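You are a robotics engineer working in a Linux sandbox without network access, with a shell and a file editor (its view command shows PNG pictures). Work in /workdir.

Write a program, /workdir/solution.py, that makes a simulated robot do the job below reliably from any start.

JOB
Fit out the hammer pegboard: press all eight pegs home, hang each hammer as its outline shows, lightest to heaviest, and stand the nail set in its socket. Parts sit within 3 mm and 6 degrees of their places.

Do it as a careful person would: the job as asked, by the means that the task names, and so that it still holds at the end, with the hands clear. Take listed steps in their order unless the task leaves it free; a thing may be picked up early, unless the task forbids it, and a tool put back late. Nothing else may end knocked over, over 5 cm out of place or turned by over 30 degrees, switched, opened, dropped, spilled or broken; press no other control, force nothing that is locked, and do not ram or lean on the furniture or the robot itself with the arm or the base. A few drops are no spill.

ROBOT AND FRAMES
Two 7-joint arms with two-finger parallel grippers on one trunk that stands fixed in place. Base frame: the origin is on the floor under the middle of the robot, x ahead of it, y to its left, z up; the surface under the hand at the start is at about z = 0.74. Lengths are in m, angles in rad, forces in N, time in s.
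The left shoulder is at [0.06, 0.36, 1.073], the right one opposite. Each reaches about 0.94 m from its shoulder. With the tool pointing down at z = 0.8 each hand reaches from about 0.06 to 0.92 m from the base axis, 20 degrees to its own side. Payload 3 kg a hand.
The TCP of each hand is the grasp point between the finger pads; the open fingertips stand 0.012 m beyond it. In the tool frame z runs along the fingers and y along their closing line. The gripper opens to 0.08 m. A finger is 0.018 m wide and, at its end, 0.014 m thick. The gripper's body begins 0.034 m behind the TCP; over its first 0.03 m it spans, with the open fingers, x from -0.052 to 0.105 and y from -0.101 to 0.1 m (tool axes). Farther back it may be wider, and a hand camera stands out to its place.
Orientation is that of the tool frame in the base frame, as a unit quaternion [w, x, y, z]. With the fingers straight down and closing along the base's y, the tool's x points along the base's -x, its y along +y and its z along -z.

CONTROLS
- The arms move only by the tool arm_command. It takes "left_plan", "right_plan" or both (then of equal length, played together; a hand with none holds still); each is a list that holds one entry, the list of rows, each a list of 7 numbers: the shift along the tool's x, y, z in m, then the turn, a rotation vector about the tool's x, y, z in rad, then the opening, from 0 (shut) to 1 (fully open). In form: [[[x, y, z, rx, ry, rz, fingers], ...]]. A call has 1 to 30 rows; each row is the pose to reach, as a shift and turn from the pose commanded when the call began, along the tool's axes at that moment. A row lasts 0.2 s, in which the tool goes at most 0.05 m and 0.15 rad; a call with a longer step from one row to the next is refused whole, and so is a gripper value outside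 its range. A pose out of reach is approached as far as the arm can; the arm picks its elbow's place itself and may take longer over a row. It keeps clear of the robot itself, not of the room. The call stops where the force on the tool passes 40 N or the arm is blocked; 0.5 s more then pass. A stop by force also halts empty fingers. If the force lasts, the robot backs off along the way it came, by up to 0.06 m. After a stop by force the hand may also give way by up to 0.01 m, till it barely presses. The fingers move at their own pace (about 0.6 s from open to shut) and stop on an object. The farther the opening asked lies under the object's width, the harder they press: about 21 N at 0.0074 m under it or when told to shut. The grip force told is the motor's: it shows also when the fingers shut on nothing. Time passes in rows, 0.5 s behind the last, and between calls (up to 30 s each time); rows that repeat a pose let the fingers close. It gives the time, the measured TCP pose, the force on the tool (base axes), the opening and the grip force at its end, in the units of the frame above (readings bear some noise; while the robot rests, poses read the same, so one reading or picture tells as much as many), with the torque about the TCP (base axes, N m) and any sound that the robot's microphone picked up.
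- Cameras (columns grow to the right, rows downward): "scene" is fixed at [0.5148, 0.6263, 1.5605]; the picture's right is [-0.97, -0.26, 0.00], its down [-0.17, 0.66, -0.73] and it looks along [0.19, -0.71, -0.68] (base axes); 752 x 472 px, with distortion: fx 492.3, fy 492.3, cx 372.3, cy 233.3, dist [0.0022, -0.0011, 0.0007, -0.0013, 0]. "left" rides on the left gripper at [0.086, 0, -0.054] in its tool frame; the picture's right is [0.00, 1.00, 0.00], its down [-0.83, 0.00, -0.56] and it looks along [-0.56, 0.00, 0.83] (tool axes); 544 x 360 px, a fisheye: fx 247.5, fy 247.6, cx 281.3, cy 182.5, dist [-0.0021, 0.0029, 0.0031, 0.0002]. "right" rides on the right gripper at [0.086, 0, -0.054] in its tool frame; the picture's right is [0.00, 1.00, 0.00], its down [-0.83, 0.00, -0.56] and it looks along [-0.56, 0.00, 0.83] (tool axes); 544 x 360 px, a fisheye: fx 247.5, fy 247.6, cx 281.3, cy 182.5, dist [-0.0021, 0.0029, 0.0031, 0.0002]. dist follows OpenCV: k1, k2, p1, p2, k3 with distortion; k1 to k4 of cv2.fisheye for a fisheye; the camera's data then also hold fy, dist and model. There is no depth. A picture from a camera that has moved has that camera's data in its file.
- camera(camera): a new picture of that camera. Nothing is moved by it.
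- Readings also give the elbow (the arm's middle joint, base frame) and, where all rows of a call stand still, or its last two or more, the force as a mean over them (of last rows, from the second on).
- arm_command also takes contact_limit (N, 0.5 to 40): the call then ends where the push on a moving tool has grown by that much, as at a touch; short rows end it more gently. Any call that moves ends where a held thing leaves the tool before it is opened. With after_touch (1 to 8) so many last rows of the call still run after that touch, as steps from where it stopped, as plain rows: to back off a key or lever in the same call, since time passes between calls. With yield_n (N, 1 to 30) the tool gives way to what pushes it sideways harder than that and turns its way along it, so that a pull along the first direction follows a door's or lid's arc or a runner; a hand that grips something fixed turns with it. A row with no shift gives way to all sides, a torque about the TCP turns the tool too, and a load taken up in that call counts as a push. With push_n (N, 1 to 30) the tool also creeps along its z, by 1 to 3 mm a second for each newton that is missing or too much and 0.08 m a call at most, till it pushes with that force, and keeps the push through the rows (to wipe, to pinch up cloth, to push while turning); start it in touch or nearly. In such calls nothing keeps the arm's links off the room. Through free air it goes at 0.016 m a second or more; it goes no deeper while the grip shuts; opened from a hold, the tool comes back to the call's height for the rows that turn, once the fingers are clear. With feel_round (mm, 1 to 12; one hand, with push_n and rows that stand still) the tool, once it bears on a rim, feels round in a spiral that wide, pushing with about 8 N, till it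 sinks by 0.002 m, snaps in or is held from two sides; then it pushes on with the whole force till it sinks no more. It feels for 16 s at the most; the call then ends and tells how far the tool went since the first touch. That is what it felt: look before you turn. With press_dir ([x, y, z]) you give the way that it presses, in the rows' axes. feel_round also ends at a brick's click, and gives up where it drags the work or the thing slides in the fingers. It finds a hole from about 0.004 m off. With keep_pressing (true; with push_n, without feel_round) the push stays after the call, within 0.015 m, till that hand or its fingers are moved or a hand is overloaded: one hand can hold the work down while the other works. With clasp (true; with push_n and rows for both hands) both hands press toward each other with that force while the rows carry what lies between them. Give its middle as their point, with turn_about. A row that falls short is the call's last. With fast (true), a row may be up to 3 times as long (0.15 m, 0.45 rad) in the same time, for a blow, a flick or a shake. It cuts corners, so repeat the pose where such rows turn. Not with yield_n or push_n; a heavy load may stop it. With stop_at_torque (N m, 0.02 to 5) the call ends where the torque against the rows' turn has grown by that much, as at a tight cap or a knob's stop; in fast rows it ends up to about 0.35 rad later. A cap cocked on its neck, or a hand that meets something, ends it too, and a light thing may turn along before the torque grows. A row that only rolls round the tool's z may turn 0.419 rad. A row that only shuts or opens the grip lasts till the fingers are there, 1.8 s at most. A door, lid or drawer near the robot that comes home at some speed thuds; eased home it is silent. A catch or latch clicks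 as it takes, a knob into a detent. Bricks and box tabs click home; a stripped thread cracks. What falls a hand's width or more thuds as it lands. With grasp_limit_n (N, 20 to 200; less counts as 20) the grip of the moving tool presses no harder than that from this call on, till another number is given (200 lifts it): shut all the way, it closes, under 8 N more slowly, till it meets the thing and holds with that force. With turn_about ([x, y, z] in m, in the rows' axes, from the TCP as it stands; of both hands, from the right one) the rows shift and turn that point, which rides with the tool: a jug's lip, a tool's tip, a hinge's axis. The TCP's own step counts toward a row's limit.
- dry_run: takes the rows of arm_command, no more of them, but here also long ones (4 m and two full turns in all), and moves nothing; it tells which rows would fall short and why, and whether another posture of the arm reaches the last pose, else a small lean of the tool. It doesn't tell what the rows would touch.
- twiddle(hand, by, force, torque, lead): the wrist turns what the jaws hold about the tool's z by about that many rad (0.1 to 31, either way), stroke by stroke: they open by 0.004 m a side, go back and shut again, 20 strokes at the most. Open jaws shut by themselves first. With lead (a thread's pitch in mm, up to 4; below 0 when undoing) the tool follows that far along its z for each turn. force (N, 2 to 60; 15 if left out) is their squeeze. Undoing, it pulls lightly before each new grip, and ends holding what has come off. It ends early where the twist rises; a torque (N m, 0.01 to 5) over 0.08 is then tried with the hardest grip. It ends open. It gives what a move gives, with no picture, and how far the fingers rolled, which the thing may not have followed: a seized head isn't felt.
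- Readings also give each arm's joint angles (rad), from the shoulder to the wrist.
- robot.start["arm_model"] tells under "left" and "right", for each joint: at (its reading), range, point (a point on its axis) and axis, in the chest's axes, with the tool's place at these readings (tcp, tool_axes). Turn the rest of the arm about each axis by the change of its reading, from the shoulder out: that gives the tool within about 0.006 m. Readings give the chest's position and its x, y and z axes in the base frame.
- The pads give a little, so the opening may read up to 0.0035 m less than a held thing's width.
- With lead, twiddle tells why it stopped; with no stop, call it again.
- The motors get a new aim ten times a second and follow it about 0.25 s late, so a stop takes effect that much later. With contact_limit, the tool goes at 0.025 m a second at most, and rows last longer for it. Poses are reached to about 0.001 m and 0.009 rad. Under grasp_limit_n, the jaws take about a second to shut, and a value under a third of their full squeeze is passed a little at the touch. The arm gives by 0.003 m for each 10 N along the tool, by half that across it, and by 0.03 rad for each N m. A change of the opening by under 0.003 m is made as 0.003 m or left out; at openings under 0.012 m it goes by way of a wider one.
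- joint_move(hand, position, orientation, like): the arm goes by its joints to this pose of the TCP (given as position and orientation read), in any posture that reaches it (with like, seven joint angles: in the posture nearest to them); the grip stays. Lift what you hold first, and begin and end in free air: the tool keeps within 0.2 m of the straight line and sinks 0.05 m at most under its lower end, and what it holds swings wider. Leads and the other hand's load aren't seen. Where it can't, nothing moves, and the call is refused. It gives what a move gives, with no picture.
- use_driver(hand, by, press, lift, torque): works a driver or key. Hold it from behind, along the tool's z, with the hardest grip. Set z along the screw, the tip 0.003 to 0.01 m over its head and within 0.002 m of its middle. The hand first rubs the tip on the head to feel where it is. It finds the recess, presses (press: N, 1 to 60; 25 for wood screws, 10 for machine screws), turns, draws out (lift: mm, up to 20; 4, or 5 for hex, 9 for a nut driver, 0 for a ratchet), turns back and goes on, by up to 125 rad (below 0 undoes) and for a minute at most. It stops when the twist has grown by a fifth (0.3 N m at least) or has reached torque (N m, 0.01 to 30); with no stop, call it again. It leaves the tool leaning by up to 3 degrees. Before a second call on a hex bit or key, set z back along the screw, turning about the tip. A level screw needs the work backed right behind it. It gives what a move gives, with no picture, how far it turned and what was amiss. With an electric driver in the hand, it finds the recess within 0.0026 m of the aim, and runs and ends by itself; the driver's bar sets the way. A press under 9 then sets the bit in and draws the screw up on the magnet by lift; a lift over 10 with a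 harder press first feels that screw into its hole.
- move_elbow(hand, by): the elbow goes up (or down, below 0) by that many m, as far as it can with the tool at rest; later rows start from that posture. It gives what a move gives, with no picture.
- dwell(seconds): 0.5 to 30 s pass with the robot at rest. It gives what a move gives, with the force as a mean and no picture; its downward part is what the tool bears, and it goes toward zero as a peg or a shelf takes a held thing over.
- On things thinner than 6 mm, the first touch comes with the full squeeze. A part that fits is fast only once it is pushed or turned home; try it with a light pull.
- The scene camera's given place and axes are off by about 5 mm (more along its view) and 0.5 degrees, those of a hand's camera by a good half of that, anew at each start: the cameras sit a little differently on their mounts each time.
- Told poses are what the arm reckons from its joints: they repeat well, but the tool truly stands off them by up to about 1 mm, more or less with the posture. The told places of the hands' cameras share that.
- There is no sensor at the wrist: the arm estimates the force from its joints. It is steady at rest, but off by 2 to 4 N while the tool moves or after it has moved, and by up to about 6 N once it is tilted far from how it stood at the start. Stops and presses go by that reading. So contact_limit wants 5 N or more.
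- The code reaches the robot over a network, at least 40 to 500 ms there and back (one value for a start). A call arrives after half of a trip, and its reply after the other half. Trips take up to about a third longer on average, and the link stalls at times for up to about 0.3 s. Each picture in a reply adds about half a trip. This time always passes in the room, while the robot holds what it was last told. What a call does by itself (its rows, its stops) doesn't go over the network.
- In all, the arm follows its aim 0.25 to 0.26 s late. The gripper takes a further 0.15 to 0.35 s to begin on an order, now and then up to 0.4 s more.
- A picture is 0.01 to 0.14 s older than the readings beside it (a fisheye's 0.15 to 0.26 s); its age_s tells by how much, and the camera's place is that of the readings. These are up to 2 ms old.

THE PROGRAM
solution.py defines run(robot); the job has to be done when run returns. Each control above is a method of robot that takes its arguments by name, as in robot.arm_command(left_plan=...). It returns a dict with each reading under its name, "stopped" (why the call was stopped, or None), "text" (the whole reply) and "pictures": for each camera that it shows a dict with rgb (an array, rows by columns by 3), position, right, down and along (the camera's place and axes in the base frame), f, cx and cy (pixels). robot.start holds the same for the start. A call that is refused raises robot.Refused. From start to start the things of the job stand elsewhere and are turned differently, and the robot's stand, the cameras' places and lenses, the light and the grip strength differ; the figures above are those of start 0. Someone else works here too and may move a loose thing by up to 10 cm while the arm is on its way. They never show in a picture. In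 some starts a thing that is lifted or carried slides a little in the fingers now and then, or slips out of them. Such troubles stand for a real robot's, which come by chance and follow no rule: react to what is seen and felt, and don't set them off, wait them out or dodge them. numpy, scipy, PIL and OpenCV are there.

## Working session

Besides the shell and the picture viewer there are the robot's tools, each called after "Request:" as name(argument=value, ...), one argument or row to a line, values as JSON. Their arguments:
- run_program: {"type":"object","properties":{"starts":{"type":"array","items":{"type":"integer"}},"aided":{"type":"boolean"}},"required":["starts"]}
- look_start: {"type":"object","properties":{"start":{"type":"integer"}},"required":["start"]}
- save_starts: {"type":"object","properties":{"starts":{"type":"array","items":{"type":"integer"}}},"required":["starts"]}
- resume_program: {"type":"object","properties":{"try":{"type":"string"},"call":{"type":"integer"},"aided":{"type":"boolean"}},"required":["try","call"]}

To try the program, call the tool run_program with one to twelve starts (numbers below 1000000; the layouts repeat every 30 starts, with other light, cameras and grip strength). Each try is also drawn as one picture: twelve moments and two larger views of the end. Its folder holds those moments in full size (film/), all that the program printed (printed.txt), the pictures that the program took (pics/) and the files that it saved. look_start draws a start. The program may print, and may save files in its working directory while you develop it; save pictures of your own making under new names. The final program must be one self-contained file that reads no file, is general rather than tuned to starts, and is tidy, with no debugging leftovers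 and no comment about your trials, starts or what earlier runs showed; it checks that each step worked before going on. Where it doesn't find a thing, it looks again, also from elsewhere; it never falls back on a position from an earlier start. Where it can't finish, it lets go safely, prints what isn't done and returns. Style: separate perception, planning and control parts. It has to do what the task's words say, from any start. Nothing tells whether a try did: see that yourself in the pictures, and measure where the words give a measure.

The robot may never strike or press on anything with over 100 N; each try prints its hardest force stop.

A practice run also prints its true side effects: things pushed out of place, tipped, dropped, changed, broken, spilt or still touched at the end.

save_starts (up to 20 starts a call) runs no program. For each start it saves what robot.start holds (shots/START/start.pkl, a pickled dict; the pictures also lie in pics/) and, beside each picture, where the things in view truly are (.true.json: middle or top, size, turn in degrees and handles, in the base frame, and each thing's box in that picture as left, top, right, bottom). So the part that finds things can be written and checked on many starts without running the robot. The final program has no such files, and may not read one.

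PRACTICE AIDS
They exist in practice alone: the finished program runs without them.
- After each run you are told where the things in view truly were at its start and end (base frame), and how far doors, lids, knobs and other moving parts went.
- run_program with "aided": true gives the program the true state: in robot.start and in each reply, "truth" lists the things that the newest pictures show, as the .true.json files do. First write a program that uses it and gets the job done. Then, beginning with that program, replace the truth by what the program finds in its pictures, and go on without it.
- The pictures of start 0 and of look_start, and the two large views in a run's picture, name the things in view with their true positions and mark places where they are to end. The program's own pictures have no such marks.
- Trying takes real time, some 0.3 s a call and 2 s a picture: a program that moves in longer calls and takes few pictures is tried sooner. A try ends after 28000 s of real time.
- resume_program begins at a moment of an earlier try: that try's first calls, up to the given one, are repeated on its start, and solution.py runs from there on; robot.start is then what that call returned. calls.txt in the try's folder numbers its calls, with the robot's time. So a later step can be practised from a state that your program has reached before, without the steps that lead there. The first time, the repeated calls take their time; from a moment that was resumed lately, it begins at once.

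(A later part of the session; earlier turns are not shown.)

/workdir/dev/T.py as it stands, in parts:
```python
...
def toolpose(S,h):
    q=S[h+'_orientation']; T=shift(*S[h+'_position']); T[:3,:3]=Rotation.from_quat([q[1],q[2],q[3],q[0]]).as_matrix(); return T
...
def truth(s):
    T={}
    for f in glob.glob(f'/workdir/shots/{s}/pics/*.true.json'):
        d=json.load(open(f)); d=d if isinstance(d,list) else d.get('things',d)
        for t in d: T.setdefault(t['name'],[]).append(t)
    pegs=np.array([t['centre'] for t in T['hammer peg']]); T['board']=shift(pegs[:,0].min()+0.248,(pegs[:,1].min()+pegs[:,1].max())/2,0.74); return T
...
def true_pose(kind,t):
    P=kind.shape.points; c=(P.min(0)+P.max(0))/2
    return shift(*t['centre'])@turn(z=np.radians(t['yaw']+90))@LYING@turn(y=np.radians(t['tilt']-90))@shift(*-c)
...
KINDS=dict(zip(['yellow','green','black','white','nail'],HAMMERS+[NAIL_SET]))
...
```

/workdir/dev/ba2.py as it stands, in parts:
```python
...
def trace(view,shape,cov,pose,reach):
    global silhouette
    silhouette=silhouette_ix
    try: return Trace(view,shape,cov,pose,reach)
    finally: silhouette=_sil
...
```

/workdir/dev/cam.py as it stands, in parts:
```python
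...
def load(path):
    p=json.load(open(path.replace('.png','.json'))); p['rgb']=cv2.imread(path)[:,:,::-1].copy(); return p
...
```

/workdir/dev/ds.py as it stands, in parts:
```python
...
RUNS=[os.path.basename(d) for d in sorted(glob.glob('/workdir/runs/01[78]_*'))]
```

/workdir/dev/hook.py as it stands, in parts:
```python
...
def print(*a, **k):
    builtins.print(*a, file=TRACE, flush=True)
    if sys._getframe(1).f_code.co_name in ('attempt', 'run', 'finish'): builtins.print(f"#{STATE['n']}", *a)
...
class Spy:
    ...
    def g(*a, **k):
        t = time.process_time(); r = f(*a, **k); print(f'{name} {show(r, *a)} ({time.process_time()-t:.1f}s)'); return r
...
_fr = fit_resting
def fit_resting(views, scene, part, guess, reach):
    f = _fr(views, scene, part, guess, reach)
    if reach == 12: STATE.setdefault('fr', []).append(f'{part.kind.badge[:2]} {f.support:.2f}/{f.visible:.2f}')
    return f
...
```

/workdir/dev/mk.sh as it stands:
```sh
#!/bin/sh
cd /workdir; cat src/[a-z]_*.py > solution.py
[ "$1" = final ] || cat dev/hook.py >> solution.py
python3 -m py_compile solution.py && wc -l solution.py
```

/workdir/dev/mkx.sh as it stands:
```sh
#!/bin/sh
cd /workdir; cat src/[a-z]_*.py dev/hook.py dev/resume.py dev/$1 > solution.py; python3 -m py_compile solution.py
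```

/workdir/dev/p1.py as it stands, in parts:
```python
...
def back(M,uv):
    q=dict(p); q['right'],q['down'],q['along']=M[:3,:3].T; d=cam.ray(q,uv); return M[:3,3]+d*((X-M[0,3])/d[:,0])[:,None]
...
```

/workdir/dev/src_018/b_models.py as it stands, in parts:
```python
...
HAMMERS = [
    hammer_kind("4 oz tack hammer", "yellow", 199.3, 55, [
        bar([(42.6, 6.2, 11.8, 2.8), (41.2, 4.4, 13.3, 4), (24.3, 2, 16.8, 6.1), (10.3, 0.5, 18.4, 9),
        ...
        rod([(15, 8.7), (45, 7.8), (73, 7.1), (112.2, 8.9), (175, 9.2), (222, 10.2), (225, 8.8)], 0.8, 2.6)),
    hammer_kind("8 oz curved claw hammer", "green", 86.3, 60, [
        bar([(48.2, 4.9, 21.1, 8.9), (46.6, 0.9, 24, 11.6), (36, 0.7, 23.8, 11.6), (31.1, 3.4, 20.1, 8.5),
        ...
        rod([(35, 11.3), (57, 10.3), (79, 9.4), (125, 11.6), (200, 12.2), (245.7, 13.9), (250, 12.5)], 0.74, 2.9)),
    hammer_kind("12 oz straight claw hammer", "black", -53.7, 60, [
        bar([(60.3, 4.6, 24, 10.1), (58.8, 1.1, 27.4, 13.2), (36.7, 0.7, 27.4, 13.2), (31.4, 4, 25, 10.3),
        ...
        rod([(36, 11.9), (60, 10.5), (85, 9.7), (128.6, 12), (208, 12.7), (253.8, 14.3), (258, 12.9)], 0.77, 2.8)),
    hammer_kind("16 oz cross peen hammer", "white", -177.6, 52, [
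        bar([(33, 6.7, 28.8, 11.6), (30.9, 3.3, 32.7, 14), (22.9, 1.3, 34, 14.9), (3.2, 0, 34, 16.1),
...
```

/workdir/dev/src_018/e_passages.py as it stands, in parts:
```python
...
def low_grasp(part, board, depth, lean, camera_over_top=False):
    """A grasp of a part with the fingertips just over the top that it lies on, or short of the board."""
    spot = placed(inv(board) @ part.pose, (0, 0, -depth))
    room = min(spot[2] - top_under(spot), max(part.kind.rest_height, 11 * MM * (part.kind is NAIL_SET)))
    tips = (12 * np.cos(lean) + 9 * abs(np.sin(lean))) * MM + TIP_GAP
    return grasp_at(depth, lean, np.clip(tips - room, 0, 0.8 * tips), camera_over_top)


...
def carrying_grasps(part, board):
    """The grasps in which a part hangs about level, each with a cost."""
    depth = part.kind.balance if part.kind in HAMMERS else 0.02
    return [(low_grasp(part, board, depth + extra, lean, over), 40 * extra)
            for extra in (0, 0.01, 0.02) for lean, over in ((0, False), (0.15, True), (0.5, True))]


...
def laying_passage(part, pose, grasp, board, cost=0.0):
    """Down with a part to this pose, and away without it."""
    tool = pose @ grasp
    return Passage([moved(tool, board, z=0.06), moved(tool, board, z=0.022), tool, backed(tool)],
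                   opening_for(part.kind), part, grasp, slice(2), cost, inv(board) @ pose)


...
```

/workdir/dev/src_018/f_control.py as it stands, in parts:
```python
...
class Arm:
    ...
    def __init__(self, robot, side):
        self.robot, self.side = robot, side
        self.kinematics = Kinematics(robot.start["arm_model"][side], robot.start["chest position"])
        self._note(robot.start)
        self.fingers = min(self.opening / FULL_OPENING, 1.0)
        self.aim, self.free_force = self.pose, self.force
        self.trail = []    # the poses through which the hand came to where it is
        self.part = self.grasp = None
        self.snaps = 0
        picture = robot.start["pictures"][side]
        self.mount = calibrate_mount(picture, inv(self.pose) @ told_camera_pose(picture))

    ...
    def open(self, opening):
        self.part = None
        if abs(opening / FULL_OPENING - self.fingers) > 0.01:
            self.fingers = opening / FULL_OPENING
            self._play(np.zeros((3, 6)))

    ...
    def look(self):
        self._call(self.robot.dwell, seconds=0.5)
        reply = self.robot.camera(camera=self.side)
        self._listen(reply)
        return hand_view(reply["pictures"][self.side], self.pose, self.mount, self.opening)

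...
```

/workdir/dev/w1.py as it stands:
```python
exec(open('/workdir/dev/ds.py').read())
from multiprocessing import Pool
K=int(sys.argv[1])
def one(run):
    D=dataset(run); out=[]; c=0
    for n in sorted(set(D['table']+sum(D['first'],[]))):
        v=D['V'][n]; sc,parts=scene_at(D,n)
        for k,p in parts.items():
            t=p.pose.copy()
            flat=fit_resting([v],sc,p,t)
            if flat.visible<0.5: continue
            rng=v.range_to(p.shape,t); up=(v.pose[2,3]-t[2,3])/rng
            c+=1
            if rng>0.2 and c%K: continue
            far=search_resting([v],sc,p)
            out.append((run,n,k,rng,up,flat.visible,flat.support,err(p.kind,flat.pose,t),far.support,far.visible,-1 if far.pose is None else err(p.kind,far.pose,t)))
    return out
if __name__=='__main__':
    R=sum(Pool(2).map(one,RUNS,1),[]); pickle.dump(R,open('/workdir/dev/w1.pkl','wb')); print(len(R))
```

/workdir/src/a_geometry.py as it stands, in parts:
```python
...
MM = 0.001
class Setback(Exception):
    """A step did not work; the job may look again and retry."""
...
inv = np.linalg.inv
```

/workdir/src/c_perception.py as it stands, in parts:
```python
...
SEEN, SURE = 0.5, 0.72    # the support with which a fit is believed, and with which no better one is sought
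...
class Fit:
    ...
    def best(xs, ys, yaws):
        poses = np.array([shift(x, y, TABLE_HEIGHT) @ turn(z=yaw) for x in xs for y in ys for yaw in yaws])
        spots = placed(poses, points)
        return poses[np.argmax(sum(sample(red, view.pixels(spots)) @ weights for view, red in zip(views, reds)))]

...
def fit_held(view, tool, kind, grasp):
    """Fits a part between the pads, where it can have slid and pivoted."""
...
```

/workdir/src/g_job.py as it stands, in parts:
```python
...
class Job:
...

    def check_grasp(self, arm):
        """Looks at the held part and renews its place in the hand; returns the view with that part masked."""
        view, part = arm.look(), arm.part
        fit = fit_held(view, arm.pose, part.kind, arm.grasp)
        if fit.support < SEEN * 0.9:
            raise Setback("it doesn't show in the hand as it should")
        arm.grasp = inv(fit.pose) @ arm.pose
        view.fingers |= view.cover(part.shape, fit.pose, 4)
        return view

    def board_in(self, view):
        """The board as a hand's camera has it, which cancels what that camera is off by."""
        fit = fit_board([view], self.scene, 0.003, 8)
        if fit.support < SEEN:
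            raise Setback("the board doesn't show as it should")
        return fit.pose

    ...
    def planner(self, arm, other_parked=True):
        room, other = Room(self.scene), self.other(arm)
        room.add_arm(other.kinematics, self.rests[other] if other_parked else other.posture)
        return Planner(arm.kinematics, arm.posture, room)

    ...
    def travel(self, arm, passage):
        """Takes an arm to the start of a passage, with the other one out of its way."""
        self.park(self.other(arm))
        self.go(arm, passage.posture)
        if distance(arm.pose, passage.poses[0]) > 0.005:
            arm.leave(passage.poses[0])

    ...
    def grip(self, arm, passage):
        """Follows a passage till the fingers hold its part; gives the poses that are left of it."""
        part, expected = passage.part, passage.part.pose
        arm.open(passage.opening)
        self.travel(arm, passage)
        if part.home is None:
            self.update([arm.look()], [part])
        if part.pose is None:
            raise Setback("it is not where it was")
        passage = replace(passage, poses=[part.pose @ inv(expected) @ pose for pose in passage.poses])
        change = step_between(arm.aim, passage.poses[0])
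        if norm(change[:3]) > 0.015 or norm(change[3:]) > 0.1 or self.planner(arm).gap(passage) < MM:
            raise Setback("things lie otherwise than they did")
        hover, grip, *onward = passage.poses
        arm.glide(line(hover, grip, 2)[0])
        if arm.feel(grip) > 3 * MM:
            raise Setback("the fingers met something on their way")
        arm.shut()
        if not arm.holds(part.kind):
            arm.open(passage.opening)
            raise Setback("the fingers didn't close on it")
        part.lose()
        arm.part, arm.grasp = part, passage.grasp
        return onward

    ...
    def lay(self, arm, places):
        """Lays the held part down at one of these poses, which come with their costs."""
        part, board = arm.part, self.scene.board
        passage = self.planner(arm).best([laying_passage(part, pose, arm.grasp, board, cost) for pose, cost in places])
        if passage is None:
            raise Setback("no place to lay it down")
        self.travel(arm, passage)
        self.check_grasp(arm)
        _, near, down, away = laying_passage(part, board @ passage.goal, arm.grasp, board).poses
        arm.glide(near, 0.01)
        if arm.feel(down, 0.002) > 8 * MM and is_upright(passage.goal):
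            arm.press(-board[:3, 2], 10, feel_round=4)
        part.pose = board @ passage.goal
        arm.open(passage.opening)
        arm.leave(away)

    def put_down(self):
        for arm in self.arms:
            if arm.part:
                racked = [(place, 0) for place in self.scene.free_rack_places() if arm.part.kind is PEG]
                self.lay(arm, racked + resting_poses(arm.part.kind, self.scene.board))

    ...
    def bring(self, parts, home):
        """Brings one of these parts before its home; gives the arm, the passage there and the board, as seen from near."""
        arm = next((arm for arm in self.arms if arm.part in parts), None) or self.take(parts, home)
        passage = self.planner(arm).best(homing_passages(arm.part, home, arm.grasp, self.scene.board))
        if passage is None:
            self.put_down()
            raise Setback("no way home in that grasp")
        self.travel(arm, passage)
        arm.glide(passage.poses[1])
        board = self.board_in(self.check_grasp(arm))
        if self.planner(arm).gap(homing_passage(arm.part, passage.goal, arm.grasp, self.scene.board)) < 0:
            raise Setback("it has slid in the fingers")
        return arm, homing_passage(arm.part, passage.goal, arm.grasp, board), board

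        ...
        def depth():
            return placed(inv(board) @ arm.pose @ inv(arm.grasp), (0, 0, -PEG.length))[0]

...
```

View /workdir/view/a.png

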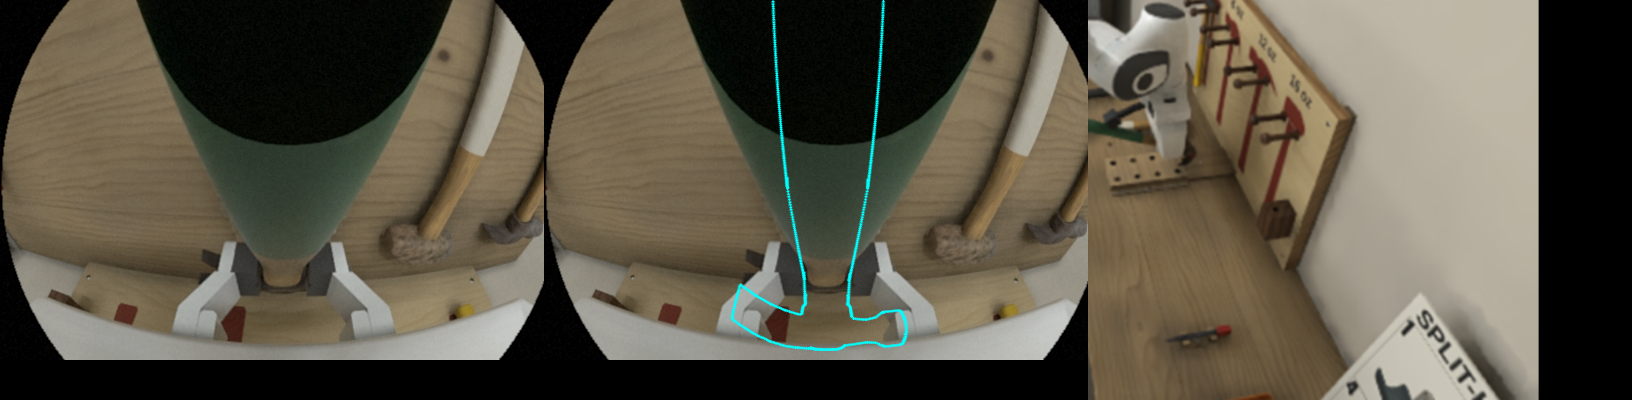

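```bash
cd /workdir && cat /tmp/w2.txt; cat > dev/w4.py <<'E'
exec(open('/workdir/dev/ds.py').read())
rows=[]
for run in RUNS:
    s=int(run.split('start')[1]); T=truth(s); S,L=pickle.load(open(f'/workdir/runs/{run}/log.pkl','rb'))
    tr=open(f'/workdir/runs/{run}/trace.txt').read().split('\n')
    held={}; n=0
    for l in tr:
        if l.startswith('  #'): n=int(l.split()[0][1:])
        m=re.match(r'fit_held (\w+) s=(\S+) v=(\S+) moved \[([^\]]*)\]',l)
        if m and m[1] in KINDS and m[1] not in held: held[m[1]]=(n,np.array(m[4].split(),float))
    for key,(n,mv) in held.items():
        kind=KINDS[key]; t=[true_pose(kind,ts[0]) for name,ts in T.items() if name!='board' and key+' ' in name and 'hammer' in name][0]
        for i in range(n,0,-1):
            nm,kw,r=L[i]
            h=[h for h in('left','right') if h+'_plan' in kw]
            if h and np.allclose(kw[h[0]+'_plan'][0],0):
                h=h[0]; tool=toolpose(r,h); g=inv(t)@tool
                lean=np.degrees(np.arcsin(g[2,2])); over=g[2,0]>0
                tq=[np.array(L[j][2][h+'_torque'])@t[:3,1] for j in range(i,i+4)]; fz=[L[j][2][h+'_wrist_force'][2] for j in range(i,i+4)]
                rows.append((key,round(-g[2,3]*1000),bool(over),round(lean),round(r[h+'_gripper_force']),mv[4]*(1 if over else -1),round(tq[3]-tq[0],2),round(fz[3]-fz[0],1),run[9:])); break
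for r in sorted(rows): print(*r,end=' | ')
E
python3 dev/w4.py
```

```text
black 59 True 29 34 0.8 0.11 -5.1 1020 | black 59 True 29 38 -0.4 -0.16 -5.5 656 | black 60 False 0 22 -0.3 0.23 -7.4 2041 | black 60 True 29 24 -0.4 -0.19 -6.6 467 | black 60 True 29 26 -1.2 -0.01 -4.8 8171 | black 72 True 21 34 2.3 -0.28 -7.1 3063 | black 73 True 21 38 0.9 0.18 -4.0 11236 | black 73 True 21 43 4.6 0.18 -5.6 212 | black 74 True 20 25 5.7 0.28 -4.5 334 | black 74 True 20 37 0.2 0.06 -6.6 588 | black 74 True 21 30 12.5 0.29 -2.9 6128 | black 74 True 21 42 8.9 -0.07 -9.0 4085 | black 74 True 22 21 13.3 -0.02 -6.3 130 | black 75 True 21 27 14.6 -0.04 -6.6 10214 | black 75 True 21 32 15.5 0.05 -4.3 5107 | black 75 True 21 36 1.5 0.29 -4.1 9193 | black 75 True 21 42 1.3 0.32 -4.7 7149 | green 60 True 29 24 -25.5 -0.15 -5.4 467 | green 71 False 0 26 -0.6 0.09 -4.3 334 | green 71 True 27 26 1.6 -0.03 -2.7 10214 | green 72 True 21 30 2.3 0.2 -3.0 6128 | green 72 True 21 42 10.6 0.01 -6.0 7149 | green 72 True 27 26 1.3 -0.01 -4.9 8171 | green 72 True 27 36 0.4 0.21 -2.4 9193 | green 73 True 27 32 1.2 0.25 -3.6 5107 | green 73 True 27 37 0.5 0.06 -4.4 656 | green 74 False 0 22 -1.4 -0.14 -3.0 130 | green 79 True 29 34 0.7 0.1 -5.3 3063 | green 80 True 29 21 0.5 0.27 -1.9 2041 | green 80 True 29 38 0.1 -0.06 -4.8 11236 | green 83 False 0 37 -12.0 0.06 -3.8 588 | green 84 False 0 23 30.6 0.15 -2.6 12259 | green 142 True 21 42 -0.4 -0.07 -5.4 4085 | green 143 True 21 34 0.8 0.01 -2.8 1020 | green 143 True 21 43 0.3 -0.16 -4.6 212 | white 51 True 28 24 0.0 0.25 -7.0 467 | white 51 True 29 38 -1.5 -0.11 -6.4 11236 | white 52 True 27 37 -1.2 -0.29 -8.9 588 | white 70 True 27 42 6.4 0.12 -5.2 4085 | white 71 True 27 21 6.4 0.35 -5.5 2041 | white 71 True 27 27 7.1 -0.02 -9.3 10214 | white 71 True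 27 30 7.1 0.2 -5.4 6128 | white 72 True 19 21 12.5 -0.07 -7.5 130 | white 72 True 20 42 10.0 0.1 -7.6 212 | white 72 True 21 42 12.6 0.11 -8.3 7149 | white 72 True 27 26 8.0 -0.08 -6.4 8171 | white 72 True 27 34 7.5 -0.13 -9.2 3063 | white 72 True 27 36 7.3 0.22 -5.4 9193 | white 73 True 21 32 12.3 0.11 -6.6 5107 | white 122 True 28 25 -1.1 0.02 -7.5 334 | white 142 True 20 36 11.5 0.04 -5.6 656 | white 142 True 21 34 19.9 0.18 -4.6 1020 | yellow 54 True 29 42 -0.4 -0.0 -3.8 4085 | yellow 55 False 0 24 0.6 -0.11 -1.5 467 | yellow 55 True 29 23 -0.5 -0.4 -3.2 12259 | yellow 55 True 29 38 -1.4 0.03 -3.0 656 | yellow 56 True 29 21 -0.8 0.18 -3.1 130 | yellow 59 True 27 37 -0.2 -0.03 -4.6 588 | yellow 59 True 27 38 0.5 0.07 -3.2 11236 | yellow 60 True 20 26 -1.3 -0.28 -2.0 8171 | yellow 60 True 21 34 0.6 -0.06 -3.6 3063 | yellow 60 True 27 21 0.8 -0.08 -2.0 2041 | yellow 60 True 27 24 0.2 0.12 -2.6 334 | yellow 60 True 27 30 -0.6 0.05 -2.3 6128 | yellow 60 True 27 34 0.9 0.0 -2.0 1020 | yellow 60 True 27 36 -0.2 -0.02 -1.3 9193 | yellow 60 True 27 43 -0.6 0.03 -4.1 212 | yellow 61 True 27 32 -0.9 0.22 -1.7 5107 | yellow 64 True 9 42 -0.7 0.05 -5.0 7149 | yellow 64 True 29 27 -1.4 -0.01 -0.4 10214 | 
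```

```bash
cd /workdir && cat /tmp/w2.txt; python3 - <<'E'
def sub(p,*pairs):
    s=open(p).read()
    for a,b in pairs:
        assert s.count(a)==1,(p,a,s.count(a)); s=s.replace(a,b)
    open(p,'w').write(s)
sub('src/b_models.py',('"yellow", 199.3, 55,','"yellow", 199.3, 59,'),('"green", 86.3, 60,','"green", 86.3, 72,'),('"black", -53.7, 60,','"black", -53.7, 63,'),('"white", -177.6, 52,','"white", -177.6, 53,'))
sub('src/e_passages.py',('''    return [(low_grasp(part, board, depth + extra, lean, over), 40 * extra)
            for extra in (0, 0.01, 0.02) for lean, over in ((0, False), (0.15, True), (0.5, True))]''','''    return [(low_grasp(part, board, depth + extra, lean, over), 60 * extra + 0.3 * (not over))
            for extra in (0, 0.005) for lean, over in ((0, False), (0.15, True), (0.5, True))]'''))
sub('src/f_control.py',('self.part = self.grasp = None','self.part = self.first_grasp = self.grasp = None    # what it holds, how it took that, and how it has it now'))
sub('src/g_job.py',('''    def check_grasp(self, arm):
        """Looks at the held part and renews its place in the hand; returns the view with that part masked."""
        view, part = arm.look(), arm.part
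        fit = fit_held(view, arm.pose, part.kind, arm.grasp)
        if fit.support < SEEN * 0.9:
            raise Setback("it doesn't show in the hand as it should")
''','''    def renew_grasp(self, arm):
        """Looks how the held part sits in the hand; gives the view with that part masked, or None if it can't tell."""
        view, part = arm.look(), arm.part
        fit = fit_held(view, arm.pose, part.kind, arm.grasp)
        if fit.support < SEEN:
            return None
'''),
('arm.part, arm.grasp = part, passage.grasp','arm.part, arm.first_grasp, arm.grasp = part, passage.grasp, passage.grasp'),
('''        """Lays the held part down at one of these poses, which come with their costs."""
        part, board = arm.part, self.scene.board
        passage = self.planner(arm).best([laying_passage(part, pose, arm.grasp, board, cost) for pose, cost in places])
        if passage is None:
            raise Setback("no place to lay it down")
        self.travel(arm, passage)
        self.check_grasp(arm)
        _, near, down, away = laying_passage(part, board @ passage.goal, arm.grasp, board).poses
''','''        """Lays the held part down at one of these poses, which come with their costs.

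        If it has pivoted too far for the hand to lay it level, the top that it is set on turns it back.
        """
        part, board = arm.part, self.scene.board
        self.renew_grasp(arm)
        passage = self.planner(arm).best([laying_passage(part, pose, grasp, board, cost + extra) for pose, cost in places
                                          for grasp, extra in ((arm.grasp, 0), (arm.first_grasp, 2))])
        if passage is None:
            raise Setback("no place to lay it down")
        self.travel(arm, passage)
        _, near, down, away = passage.poses
'''),
('''        board = self.board_in(self.check_grasp(arm))
''','''        view = self.renew_grasp(arm)
        if view is None:
            self.put_down()
            raise Setback("it didn't show in the hand as it should")
        board = self.board_in(view)
'''),
('''            self.check_grasp(arm)
            if depth() < 7 * MM:''','''            self.renew_grasp(arm)
            if depth() < 7 * MM:'''))
sub('dev/hook.py',('''def fit_resting(views, scene, part, guess, reach):
    f = _fr(views, scene, part, guess, reach)
    if reach == 12: STATE''','''def fit_resting(views, scene, part, guess, **k):
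    f = _fr(views, scene, part, guess, **k)
    if sys._getframe(1).f_code.co_name == 'update': STATE'''))
E
cat dev/q3.py
```

```text
exec(open('/workdir/dev/T.py').read())
def true_scene(s):
    T=truth(s); b=T['board']; parts=[Part(PEG,b@p) for p in RACK_PLACES]
    for key,k in KINDS.items():
        t=[T[n][0] for n in T if key in n][0]; parts.append(Part(k,laid_down(b,k,true_pose(k,t))))
    return Scene(b,parts)
def sim(s):
    S=start(s); K={h:Kinematics(S['arm_model'][h],S['chest position']) for h in('left','right')}
    Q={h:np.array(S[h+'_joint angles']) for h in K}
    PK={h:K[h].solve((shift(0.35,0.5*(1 if h=='left' else -1),1.2)@turn(y=np.pi))[None],Q[h][None],30,0.6)[0][0] for h in K}
    sc=true_scene(s); o=f'{s}:'; t0=time.time(); Q=dict(PK)
    def planners():
        P={}
        for h in K:
            r=Room(sc); g='left' if h=='right' else 'right'; r.add_arm(K[g],PK[g]); P[h]=Planner(K[h],Q[h],r)
        return P
    def go(h,p,load=None):
        g='left' if h=='right' else 'right'
        bad=''
        if norm(Q[g]-PK[g])>0.01:
            if planners()[g].route(PK[g],hand_points(0.04)) is None: bad+='!park'
            Q[g]=PK[g]
        pts=hand_points(p.opening)
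        if load: pts=np.vstack([pts,placed(inv(p.grasp),load.kind.skin)])
        r=planners()[h].route(p.posture,pts)
        if r is None: bad+='!route'; pickle.dump((s,h,Q[h],p.posture,pts,sc.board,[(x.kind.badge,x.pose,x.done) for x in sc.parts]),open(f'/tmp/route{s}_{int(time.time())%1000}.pkl','wb')); print(h,Q[h].round(2),p.posture.round(2))
        q=p.posture[None]
        for T in p.poses: q=K[h].solve(T[None],q,6)[0]
        Q[h]=q[0]; return bad
    def finish(h,pick,home):
        part=pick.part; bad=go(h,pick); part.pose=None
        p=planners()[h].best(homing_passages(part,home,pick.grasp,sc.board))
        if not p: return 'NOHOME'
        bad+=go(h,p,part); part.pose=sc.board@home; part.home=home; part.done=True
        return f'{h[0]}{pick.cost:.1f}/{p.cost:.1f}{bad}'+('' if part.kind is PEG else f' g{planners()[h].gap(p)*1000:.1f}')
    for home in PEG_HOMES[::-1 if sc.board[1,3]>0 else 1]:
        pl=plan_fetch(planners(),[p for p in sc.parts if p.kind is PEG and p.home is None],home,sc.board)
        o+=' '+(finish(*pl,home) if pl else 'NONE')
    for part in sc.parts[8:]:
        home=part.kind.home; o+=f' | {part.kind.badge}'
        pl=plan_fetch(planners(),[part],home,sc.board)
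        if not pl:
            r=plan_relay(planners(),part,home,sc.board)
            for _ in range(2):
                if r or pl: break
                d=best_choice(planners(),dragging_passages(part,sc.board))
                if not d: break
                bad=go(*d); new=d[1].poses[-1]@inv(d[1].grasp); o+=f' DRAG {d[0][0]}{distance(new,part.pose)*1000:.0f}{bad}'; part.pose=new
                pl=plan_fetch(planners(),[part],home,sc.board); r=not pl and plan_relay(planners(),part,home,sc.board)
            if not r and not pl: o+=' NORELAY'; continue
        if not pl:
            h,pick,rest=r; bad=go(h,pick); part.pose=None
            p=planners()[h].best([laying_passage(part,rest,pick.grasp,sc.board)]); bad+=go(h,p,part); part.pose=rest
            o+=f' relay {h[0]}{pick.cost:.1f}{bad} {((inv(sc.board)@rest)[:2,3]*1000).round()}'
            pl=plan_fetch(planners(),[part],home,sc.board)
        o+=' '+(finish(*pl,home) if pl else 'NONE')
    return o+f' {time.time()-t0:.0f}s'
if __name__=='__main__':
    from multiprocessing import Pool
    with Pool(2) as P:
        for o in P.imap(sim,[int(a) for a in sys.argv[1:]]): print(o,flush=True)
```

```bash
cd /workdir && pgrep -af w1.py; cat /tmp/w2.txt; export OMP_NUM_THREADS=1 OPENBLAS_NUM_THREADS=1; sleep 100; cat /tmp/w2.txt
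```

```text
438
yellow 0.00 n= 20 s [0.86 0.92 0.97] e [1.8 2.8 3.6] | search ok 1.00 none 0.00 false 0.00 maxfalse 0.00
yellow 0.20 n= 36 s [0.67 0.75 0.81] e [2.1 3.6 4.3] | search ok 1.00 none 0.00 false 0.00 maxfalse 0.00
yellow 0.28 n= 22 s [0.73 0.86 0.95] e [2.1 3.2 4.4] | search ok 1.00 none 0.00 false 0.00 maxfalse 0.00
yellow 0.45 n= 18 s [0.8  0.84 0.92] e [4.3 5.9 6.9] | search ok 1.00 none 0.00 false 0.00 maxfalse 0.00
green  0.00 n= 26 s [0.8  0.83 0.86] e [2.2 3.4 4.4] | search ok 1.00 none 0.00 false 0.00 maxfalse 0.00
green  0.20 n=  5 s [0.83 0.85 0.88] e [1.7 3.9 4.9] | search ok 1.00 none 0.00 false 0.00 maxfalse 0.00
green  0.28 n= 11 s [0.54 0.6  0.72] e [4.9 6.6 8.3] | search ok 0.82 none 0.00 false 0.18 maxfalse 0.61
green  0.36 n= 24 s [0.5  0.58 0.69] e [3.2 6.5 7.3] | search ok 0.83 none 0.00 false 0.17 maxfalse 0.80
green  0.45 n= 20 s [0.58 0.61 0.68] e [ 5.   8.9 10.3] | search ok 0.80 none 0.00 false 0.20 maxfalse 0.72
black  0.00 n= 22 s [0.8  0.84 0.91] e [2.6 3.6 4.8] | search ok 0.95 none 0.05 false 0.00 maxfalse 0.32
black  0.28 n= 11 s [0.63 0.65 0.78] e [2.7 3.7 6.6] | search ok 0.91 none 0.00 false 0.09 maxfalse 0.55
black  0.36 n= 14 s [0.53 0.57 0.74] e [5.5 7.2 9. ] | search ok 0.64 none 0.29 false 0.07 maxfalse 0.57
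black  0.45 n= 18 s [0.83 0.85 0.89] e [2.8 6.8 7.3] | search ok 1.00 none 0.00 false 0.00 maxfalse 0.00
white  0.00 n= 28 s [0.71 0.82 0.89] e [2.1 2.9 5.9] | search ok 0.86 none 0.04 false 0.11 maxfalse 0.60
white  0.20 n= 44 s [0.73 0.8  0.89] e [2.  3.3 5. ] | search ok 0.93 none 0.02 false 0.05 maxfalse 0.64
white  0.28 n= 18 s [0.79 0.8  0.85] e [1.8 2.9 3.2] | search ok 1.00 none 0.00 false 0.00 maxfalse 0.00
white  0.36 n= 18 s [0.68 0.74 0.85] e [2.9 4.2 4.5] | search ok 1.00 none 0.00 false 0.00 maxfalse 0.00
white  0.45 n= 18 s [0.53 0.59 0.69] e [ 5.7  7.5 10.5] | search ok 0.89 none 0.00 false 0.11 maxfalse 0.68
nail   0.00 n= 40 s [0.76 0.87 0.92] e [1.3 1.9 2.2] | search ok 1.00 none 0.00 false 0.00 maxfalse 0.00
nail   0.20 n=  4 s [0.89 0.9  0.91] e [1.3 2.4 2.8] | search ok 1.00 none 0.00 false 0.00 maxfalse 0.00
nail   0.28 n=  6 s [0.86 0.87 0.88] e [2.3 3.2 3.3] | search ok 0.83 none 0.00 false 0.17 maxfalse 0.89
nail   0.36 n= 10 s [0.9  0.9  0.93] e [3.6 5.7 6.3] | search ok 0.20 none 0.00 false 0.80 maxfalse 1.00
nail   0.45 n=  5 s [0.87 0.89 0.94] e [6.7 8.6 9.6] | search ok 0.20 none 0.00 false 0.80 maxfalse 1.00
low flat support, visible>0.5:
```

```bash
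cd /workdir && export OMP_NUM_THREADS=1 OPENBLAS_NUM_THREADS=1; time python3 dev/q3.py $(seq 0 29) | sed 's/^\([0-9]*:\)\([^|]*\)|/\1 \2|/' | awk -F'|' '{split($1,a," "); bad=($1 ~ /NO|!/)?$1:a[1]; printf "%s",bad; for(i=2;i<=NF;i++) printf "|%s",$i; print ""}' | sed 's/  */ /g'
```

```text
0:| yellow l2.1/0.8 g4.2 | green DRAG r70 r0.8/1.0 g3.3 | black relay l0.5 [-80. 0.] r0.8/1.1 g2.9 | white DRAG l70 r0.8/1.0 g3.4 | red r1.0/1.2 g6.0 27s
1:| yellow l1.4/0.8 g4.2 | green relay r1.4 [-80. 0.] r0.5/0.9 g3.3 | black relay l0.5 [-110. 0.] r0.8/1.1 g2.9 | white r0.8/1.0 g3.4 | red r1.0/1.2 g6.0 26s
2:| yellow l1.4/0.8 g4.2 | green DRAG r70 r0.7/1.0 g3.3 | black l0.7/1.1 g2.9 | white r1.2/1.0 g3.4 | red r1.0/0.9 g6.0 26s
3:| yellow l0.8/0.8 g4.2 | green relay r1.0 [-80. 0.] r0.5/0.9 g3.3 | black l0.8/1.1 g2.9 | white r0.8/1.0 g3.4 | red r1.0/0.9 g6.0 23s
4:| yellow l0.9/0.8 g4.2 | green relay r0.9 [-80. 0.] l0.8/1.0 g3.3 | black l0.9/1.1 g2.9 | white DRAG l70 relay l0.5 [-80. 0.] r0.8/0.9 g3.4 | red r1.0/0.8 g6.0 33s
5:| yellow relay r0.6 [-110. 0.] l0.8/0.8 g4.2 | green DRAG r70 r0.7/1.0 g3.3 | black l0.7/1.1 g2.9 | white r1.6/1.0 g3.2 | red r1.0/0.9 g6.0 32s
6:| yellow l1.6/0.8 g4.2 | green r0.8/1.0 g3.3 | black l0.7/1.1 g2.9 | white r1.5/1.0 g3.4 | red r1.0/0.9 g6.0 16s
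7:| yellow l1.0/0.8 g4.2 | green r0.9/1.2 g3.0 | black l0.7/1.1 g2.9 | white r0.9/1.0 g3.4 | red r1.0/0.9 g6.0 17s
8:| yellow l1.1/0.8 g4.2 | green r0.9/1.0 g3.3 | black l0.8/1.1 g2.9 | white r0.8/1.0 g3.4 | red r1.0/0.9 g6.0 16s
9:| yellow relay r0.6 [-110. 0.] l0.7/0.8 g4.2 | green r0.8/1.0 g3.3 | black l0.7/1.1 g2.9 | white r1.1/1.0 g3.4 | red r1.0/0.9 g6.0 18s
10:| yellow relay r0.6 [-110. 0.] l0.7/0.8 g4.2 | green relay r0.9 [-80. 0.] r0.5/1.0 g3.3 | black l0.8/1.1 g2.9 | white r0.9/1.0 g3.4 | red r1.0/0.9 g6.0 20s
11:| yellow r0.7/0.8 g4.2 | green r0.8/1.1 g3.0 | black relay l0.5 [-80. 0.] r0.8/1.1 g2.9 | white r1.3/1.1 g3.2 | red r1.0/1.4 g6.0 20s
12:| yellow relay r0.6 [-110. 0.] l0.7/0.8 g4.2 | green r0.9/0.9 g3.3 | black relay l0.5 [-80. 0.] r0.8/1.1 g2.9 | white r0.8/1.0 g3.4 | red r1.0/1.2 g6.0 20s
13:| yellow l0.9/0.8 g4.2 | green r0.8/1.1 g3.0 | black l0.8/1.1 g2.9 | white r0.9/1.0 g3.4 | red r1.0/0.9 g6.0 17s
14:| yellow relay r0.6 [-110. 0.] l0.7/0.8 g4.2 | green r0.8/1.1 g3.0 | black l0.7/1.1 g2.9 | white r0.9/1.0 g3.4 | red r1.0/0.9 g6.0 18s
15:| yellow relay r0.6 [-140. 0.] l0.8/0.8 g4.2 | green r0.8/1.0 g3.3 | black relay l0.5 [-80. 0.] r0.8/1.1 g2.9 | white r0.9/1.1 g3.2 | red r1.0/1.4 g6.0 18s
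16:| yellow l1.2/0.9 g4.2 | green relay r0.9 [-80. 0.] l0.8/1.0 g3.3 | black l0.9/1.1 g2.9 | white relay l0.5 [-110. 0.] r0.8/0.9 g3.4 | red r1.0/0.7 g6.0 19s
17:| yellow relay r0.6 [-110. 0.] l0.8/0.8 g4.2 | green relay r0.6 [-80. 0.] l0.8/1.0 g3.3 | black relay l0.5 [-80. 0.] r0.8/1.1 g2.9 | white relay l0.5 [-80. 0.] r0.8/1.0 g3.4 | red r1.0/0.9 g6.0 23s
18:| yellow l0.9/0.9 g4.2 | green relay r1.8 [-140. 0.] l0.8/1.0 g3.3 | black l0.9/1.1 g2.9 | white relay l0.5 [-110. 0.] r0.8/0.9 g3.4 | red r1.0/0.7 g6.0 19s
19:| yellow relay r0.6 [-110. 0.] l0.7/0.8 g4.2 | green DRAG r70 r0.7/1.0 g3.3 | black l0.7/1.1 g2.9 | white r1.1/1.0 g3.4 | red r1.0/0.9 g6.0 21s
20:| yellow relay r0.6 [-110. 0.] l0.8/0.8 g4.2 | green relay r0.7 [-80. 0.] l0.8/1.0 g3.3 | black relay l0.5 [-80. 0.] r0.8/1.1 g2.9 | white r1.3/1.1 g3.2 | red r1.0/0.9 g6.0 23s
21:| yellow l1.0/0.8 g4.2 | green r0.8/1.0 g3.3 | black l0.8/1.1 g2.9 | white r2.1/1.1 g3.2 | red r1.0/0.9 g6.0 17s
22:| yellow relay r0.6 [-110. 0.] l0.7/0.8 g4.2 | green r0.8/1.0 g3.3 | black l0.8/1.1 g2.9 | white relay l0.9 [-80. 0.] r0.8/1.0 g3.4 | red r1.0/0.9 g6.0 25s
23:| yellow l0.8/0.8 g4.2 | green relay r0.5 [-80. 0.] l0.8/1.0 g3.3 | black l0.9/1.1 g2.9 | white l0.8/1.1 g3.4 | red r1.0/0.7 g6.0 23s
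24:| yellow relay r0.6 [-110. 0.] l0.8/0.8 g4.2 | green relay r0.5 [-80. 0.] l0.8/1.0 g3.3 | black relay l0.6 [-80. 0.] r0.8/1.1 g2.9 | white r1.0/1.0 g3.4 | red r1.0/0.9 g6.0 31s
25:| yellow relay r0.6 [-110. 0.] l0.7/0.8 g4.2 | green r1.0/1.0 g3.3 | black relay l0.5 [-80. 0.] r0.8/1.1 g2.9 | white r0.9/1.0 g3.4 | red r1.0/1.2 g6.0 28s
26:| yellow relay r0.6 [-110. 0.] l0.7/0.8 g4.2 | green r0.8/1.1 g3.0 | black relay l0.5 [-80. 0.] r0.8/1.1 g2.9 | white DRAG l70 r0.8/1.0 g3.4 | red r1.0/1.2 g6.0 30s
27:| yellow l0.9/0.8 g4.2 | green r0.8/1.0 g3.3 | black l0.8/1.1 g2.9 | white r0.9/1.0 g3.4 | red r1.0/0.9 g6.0 24s
28:| yellow l1.3/0.8 g4.2 | green DRAG r70 r0.7/1.0 g3.3 | black l0.8/1.1 g2.9 | white relay l1.5 [-80. 0.] r0.8/1.0 g3.4 | red r1.0/0.9 g6.0 23s
29:| yellow relay r0.6 [-110. 0.] l0.7/0.8 g4.2 | green r0.7/1.0 g3.3 | black l0.8/1.1 g2.9 | white r1.1/1.0 g3.4 | red r1.0/0.9 g6.0 20s
real	5m40.336s
user	10m38.514s
sys	0m30.835s
```

```bash
cd /workdir && dev/mk.sh && python3 -c "
for k,l in enumerate([6,12,15,20,21,22,23,24,25,27,28,29]): print((450+37*k)*30+l,end=', ')"
```

```text
1815 solution.py
13506, 14622, 15735, 16850, 17961, 19072, 20183, 21294, 22405, 23517, 24628, 25739, 
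```

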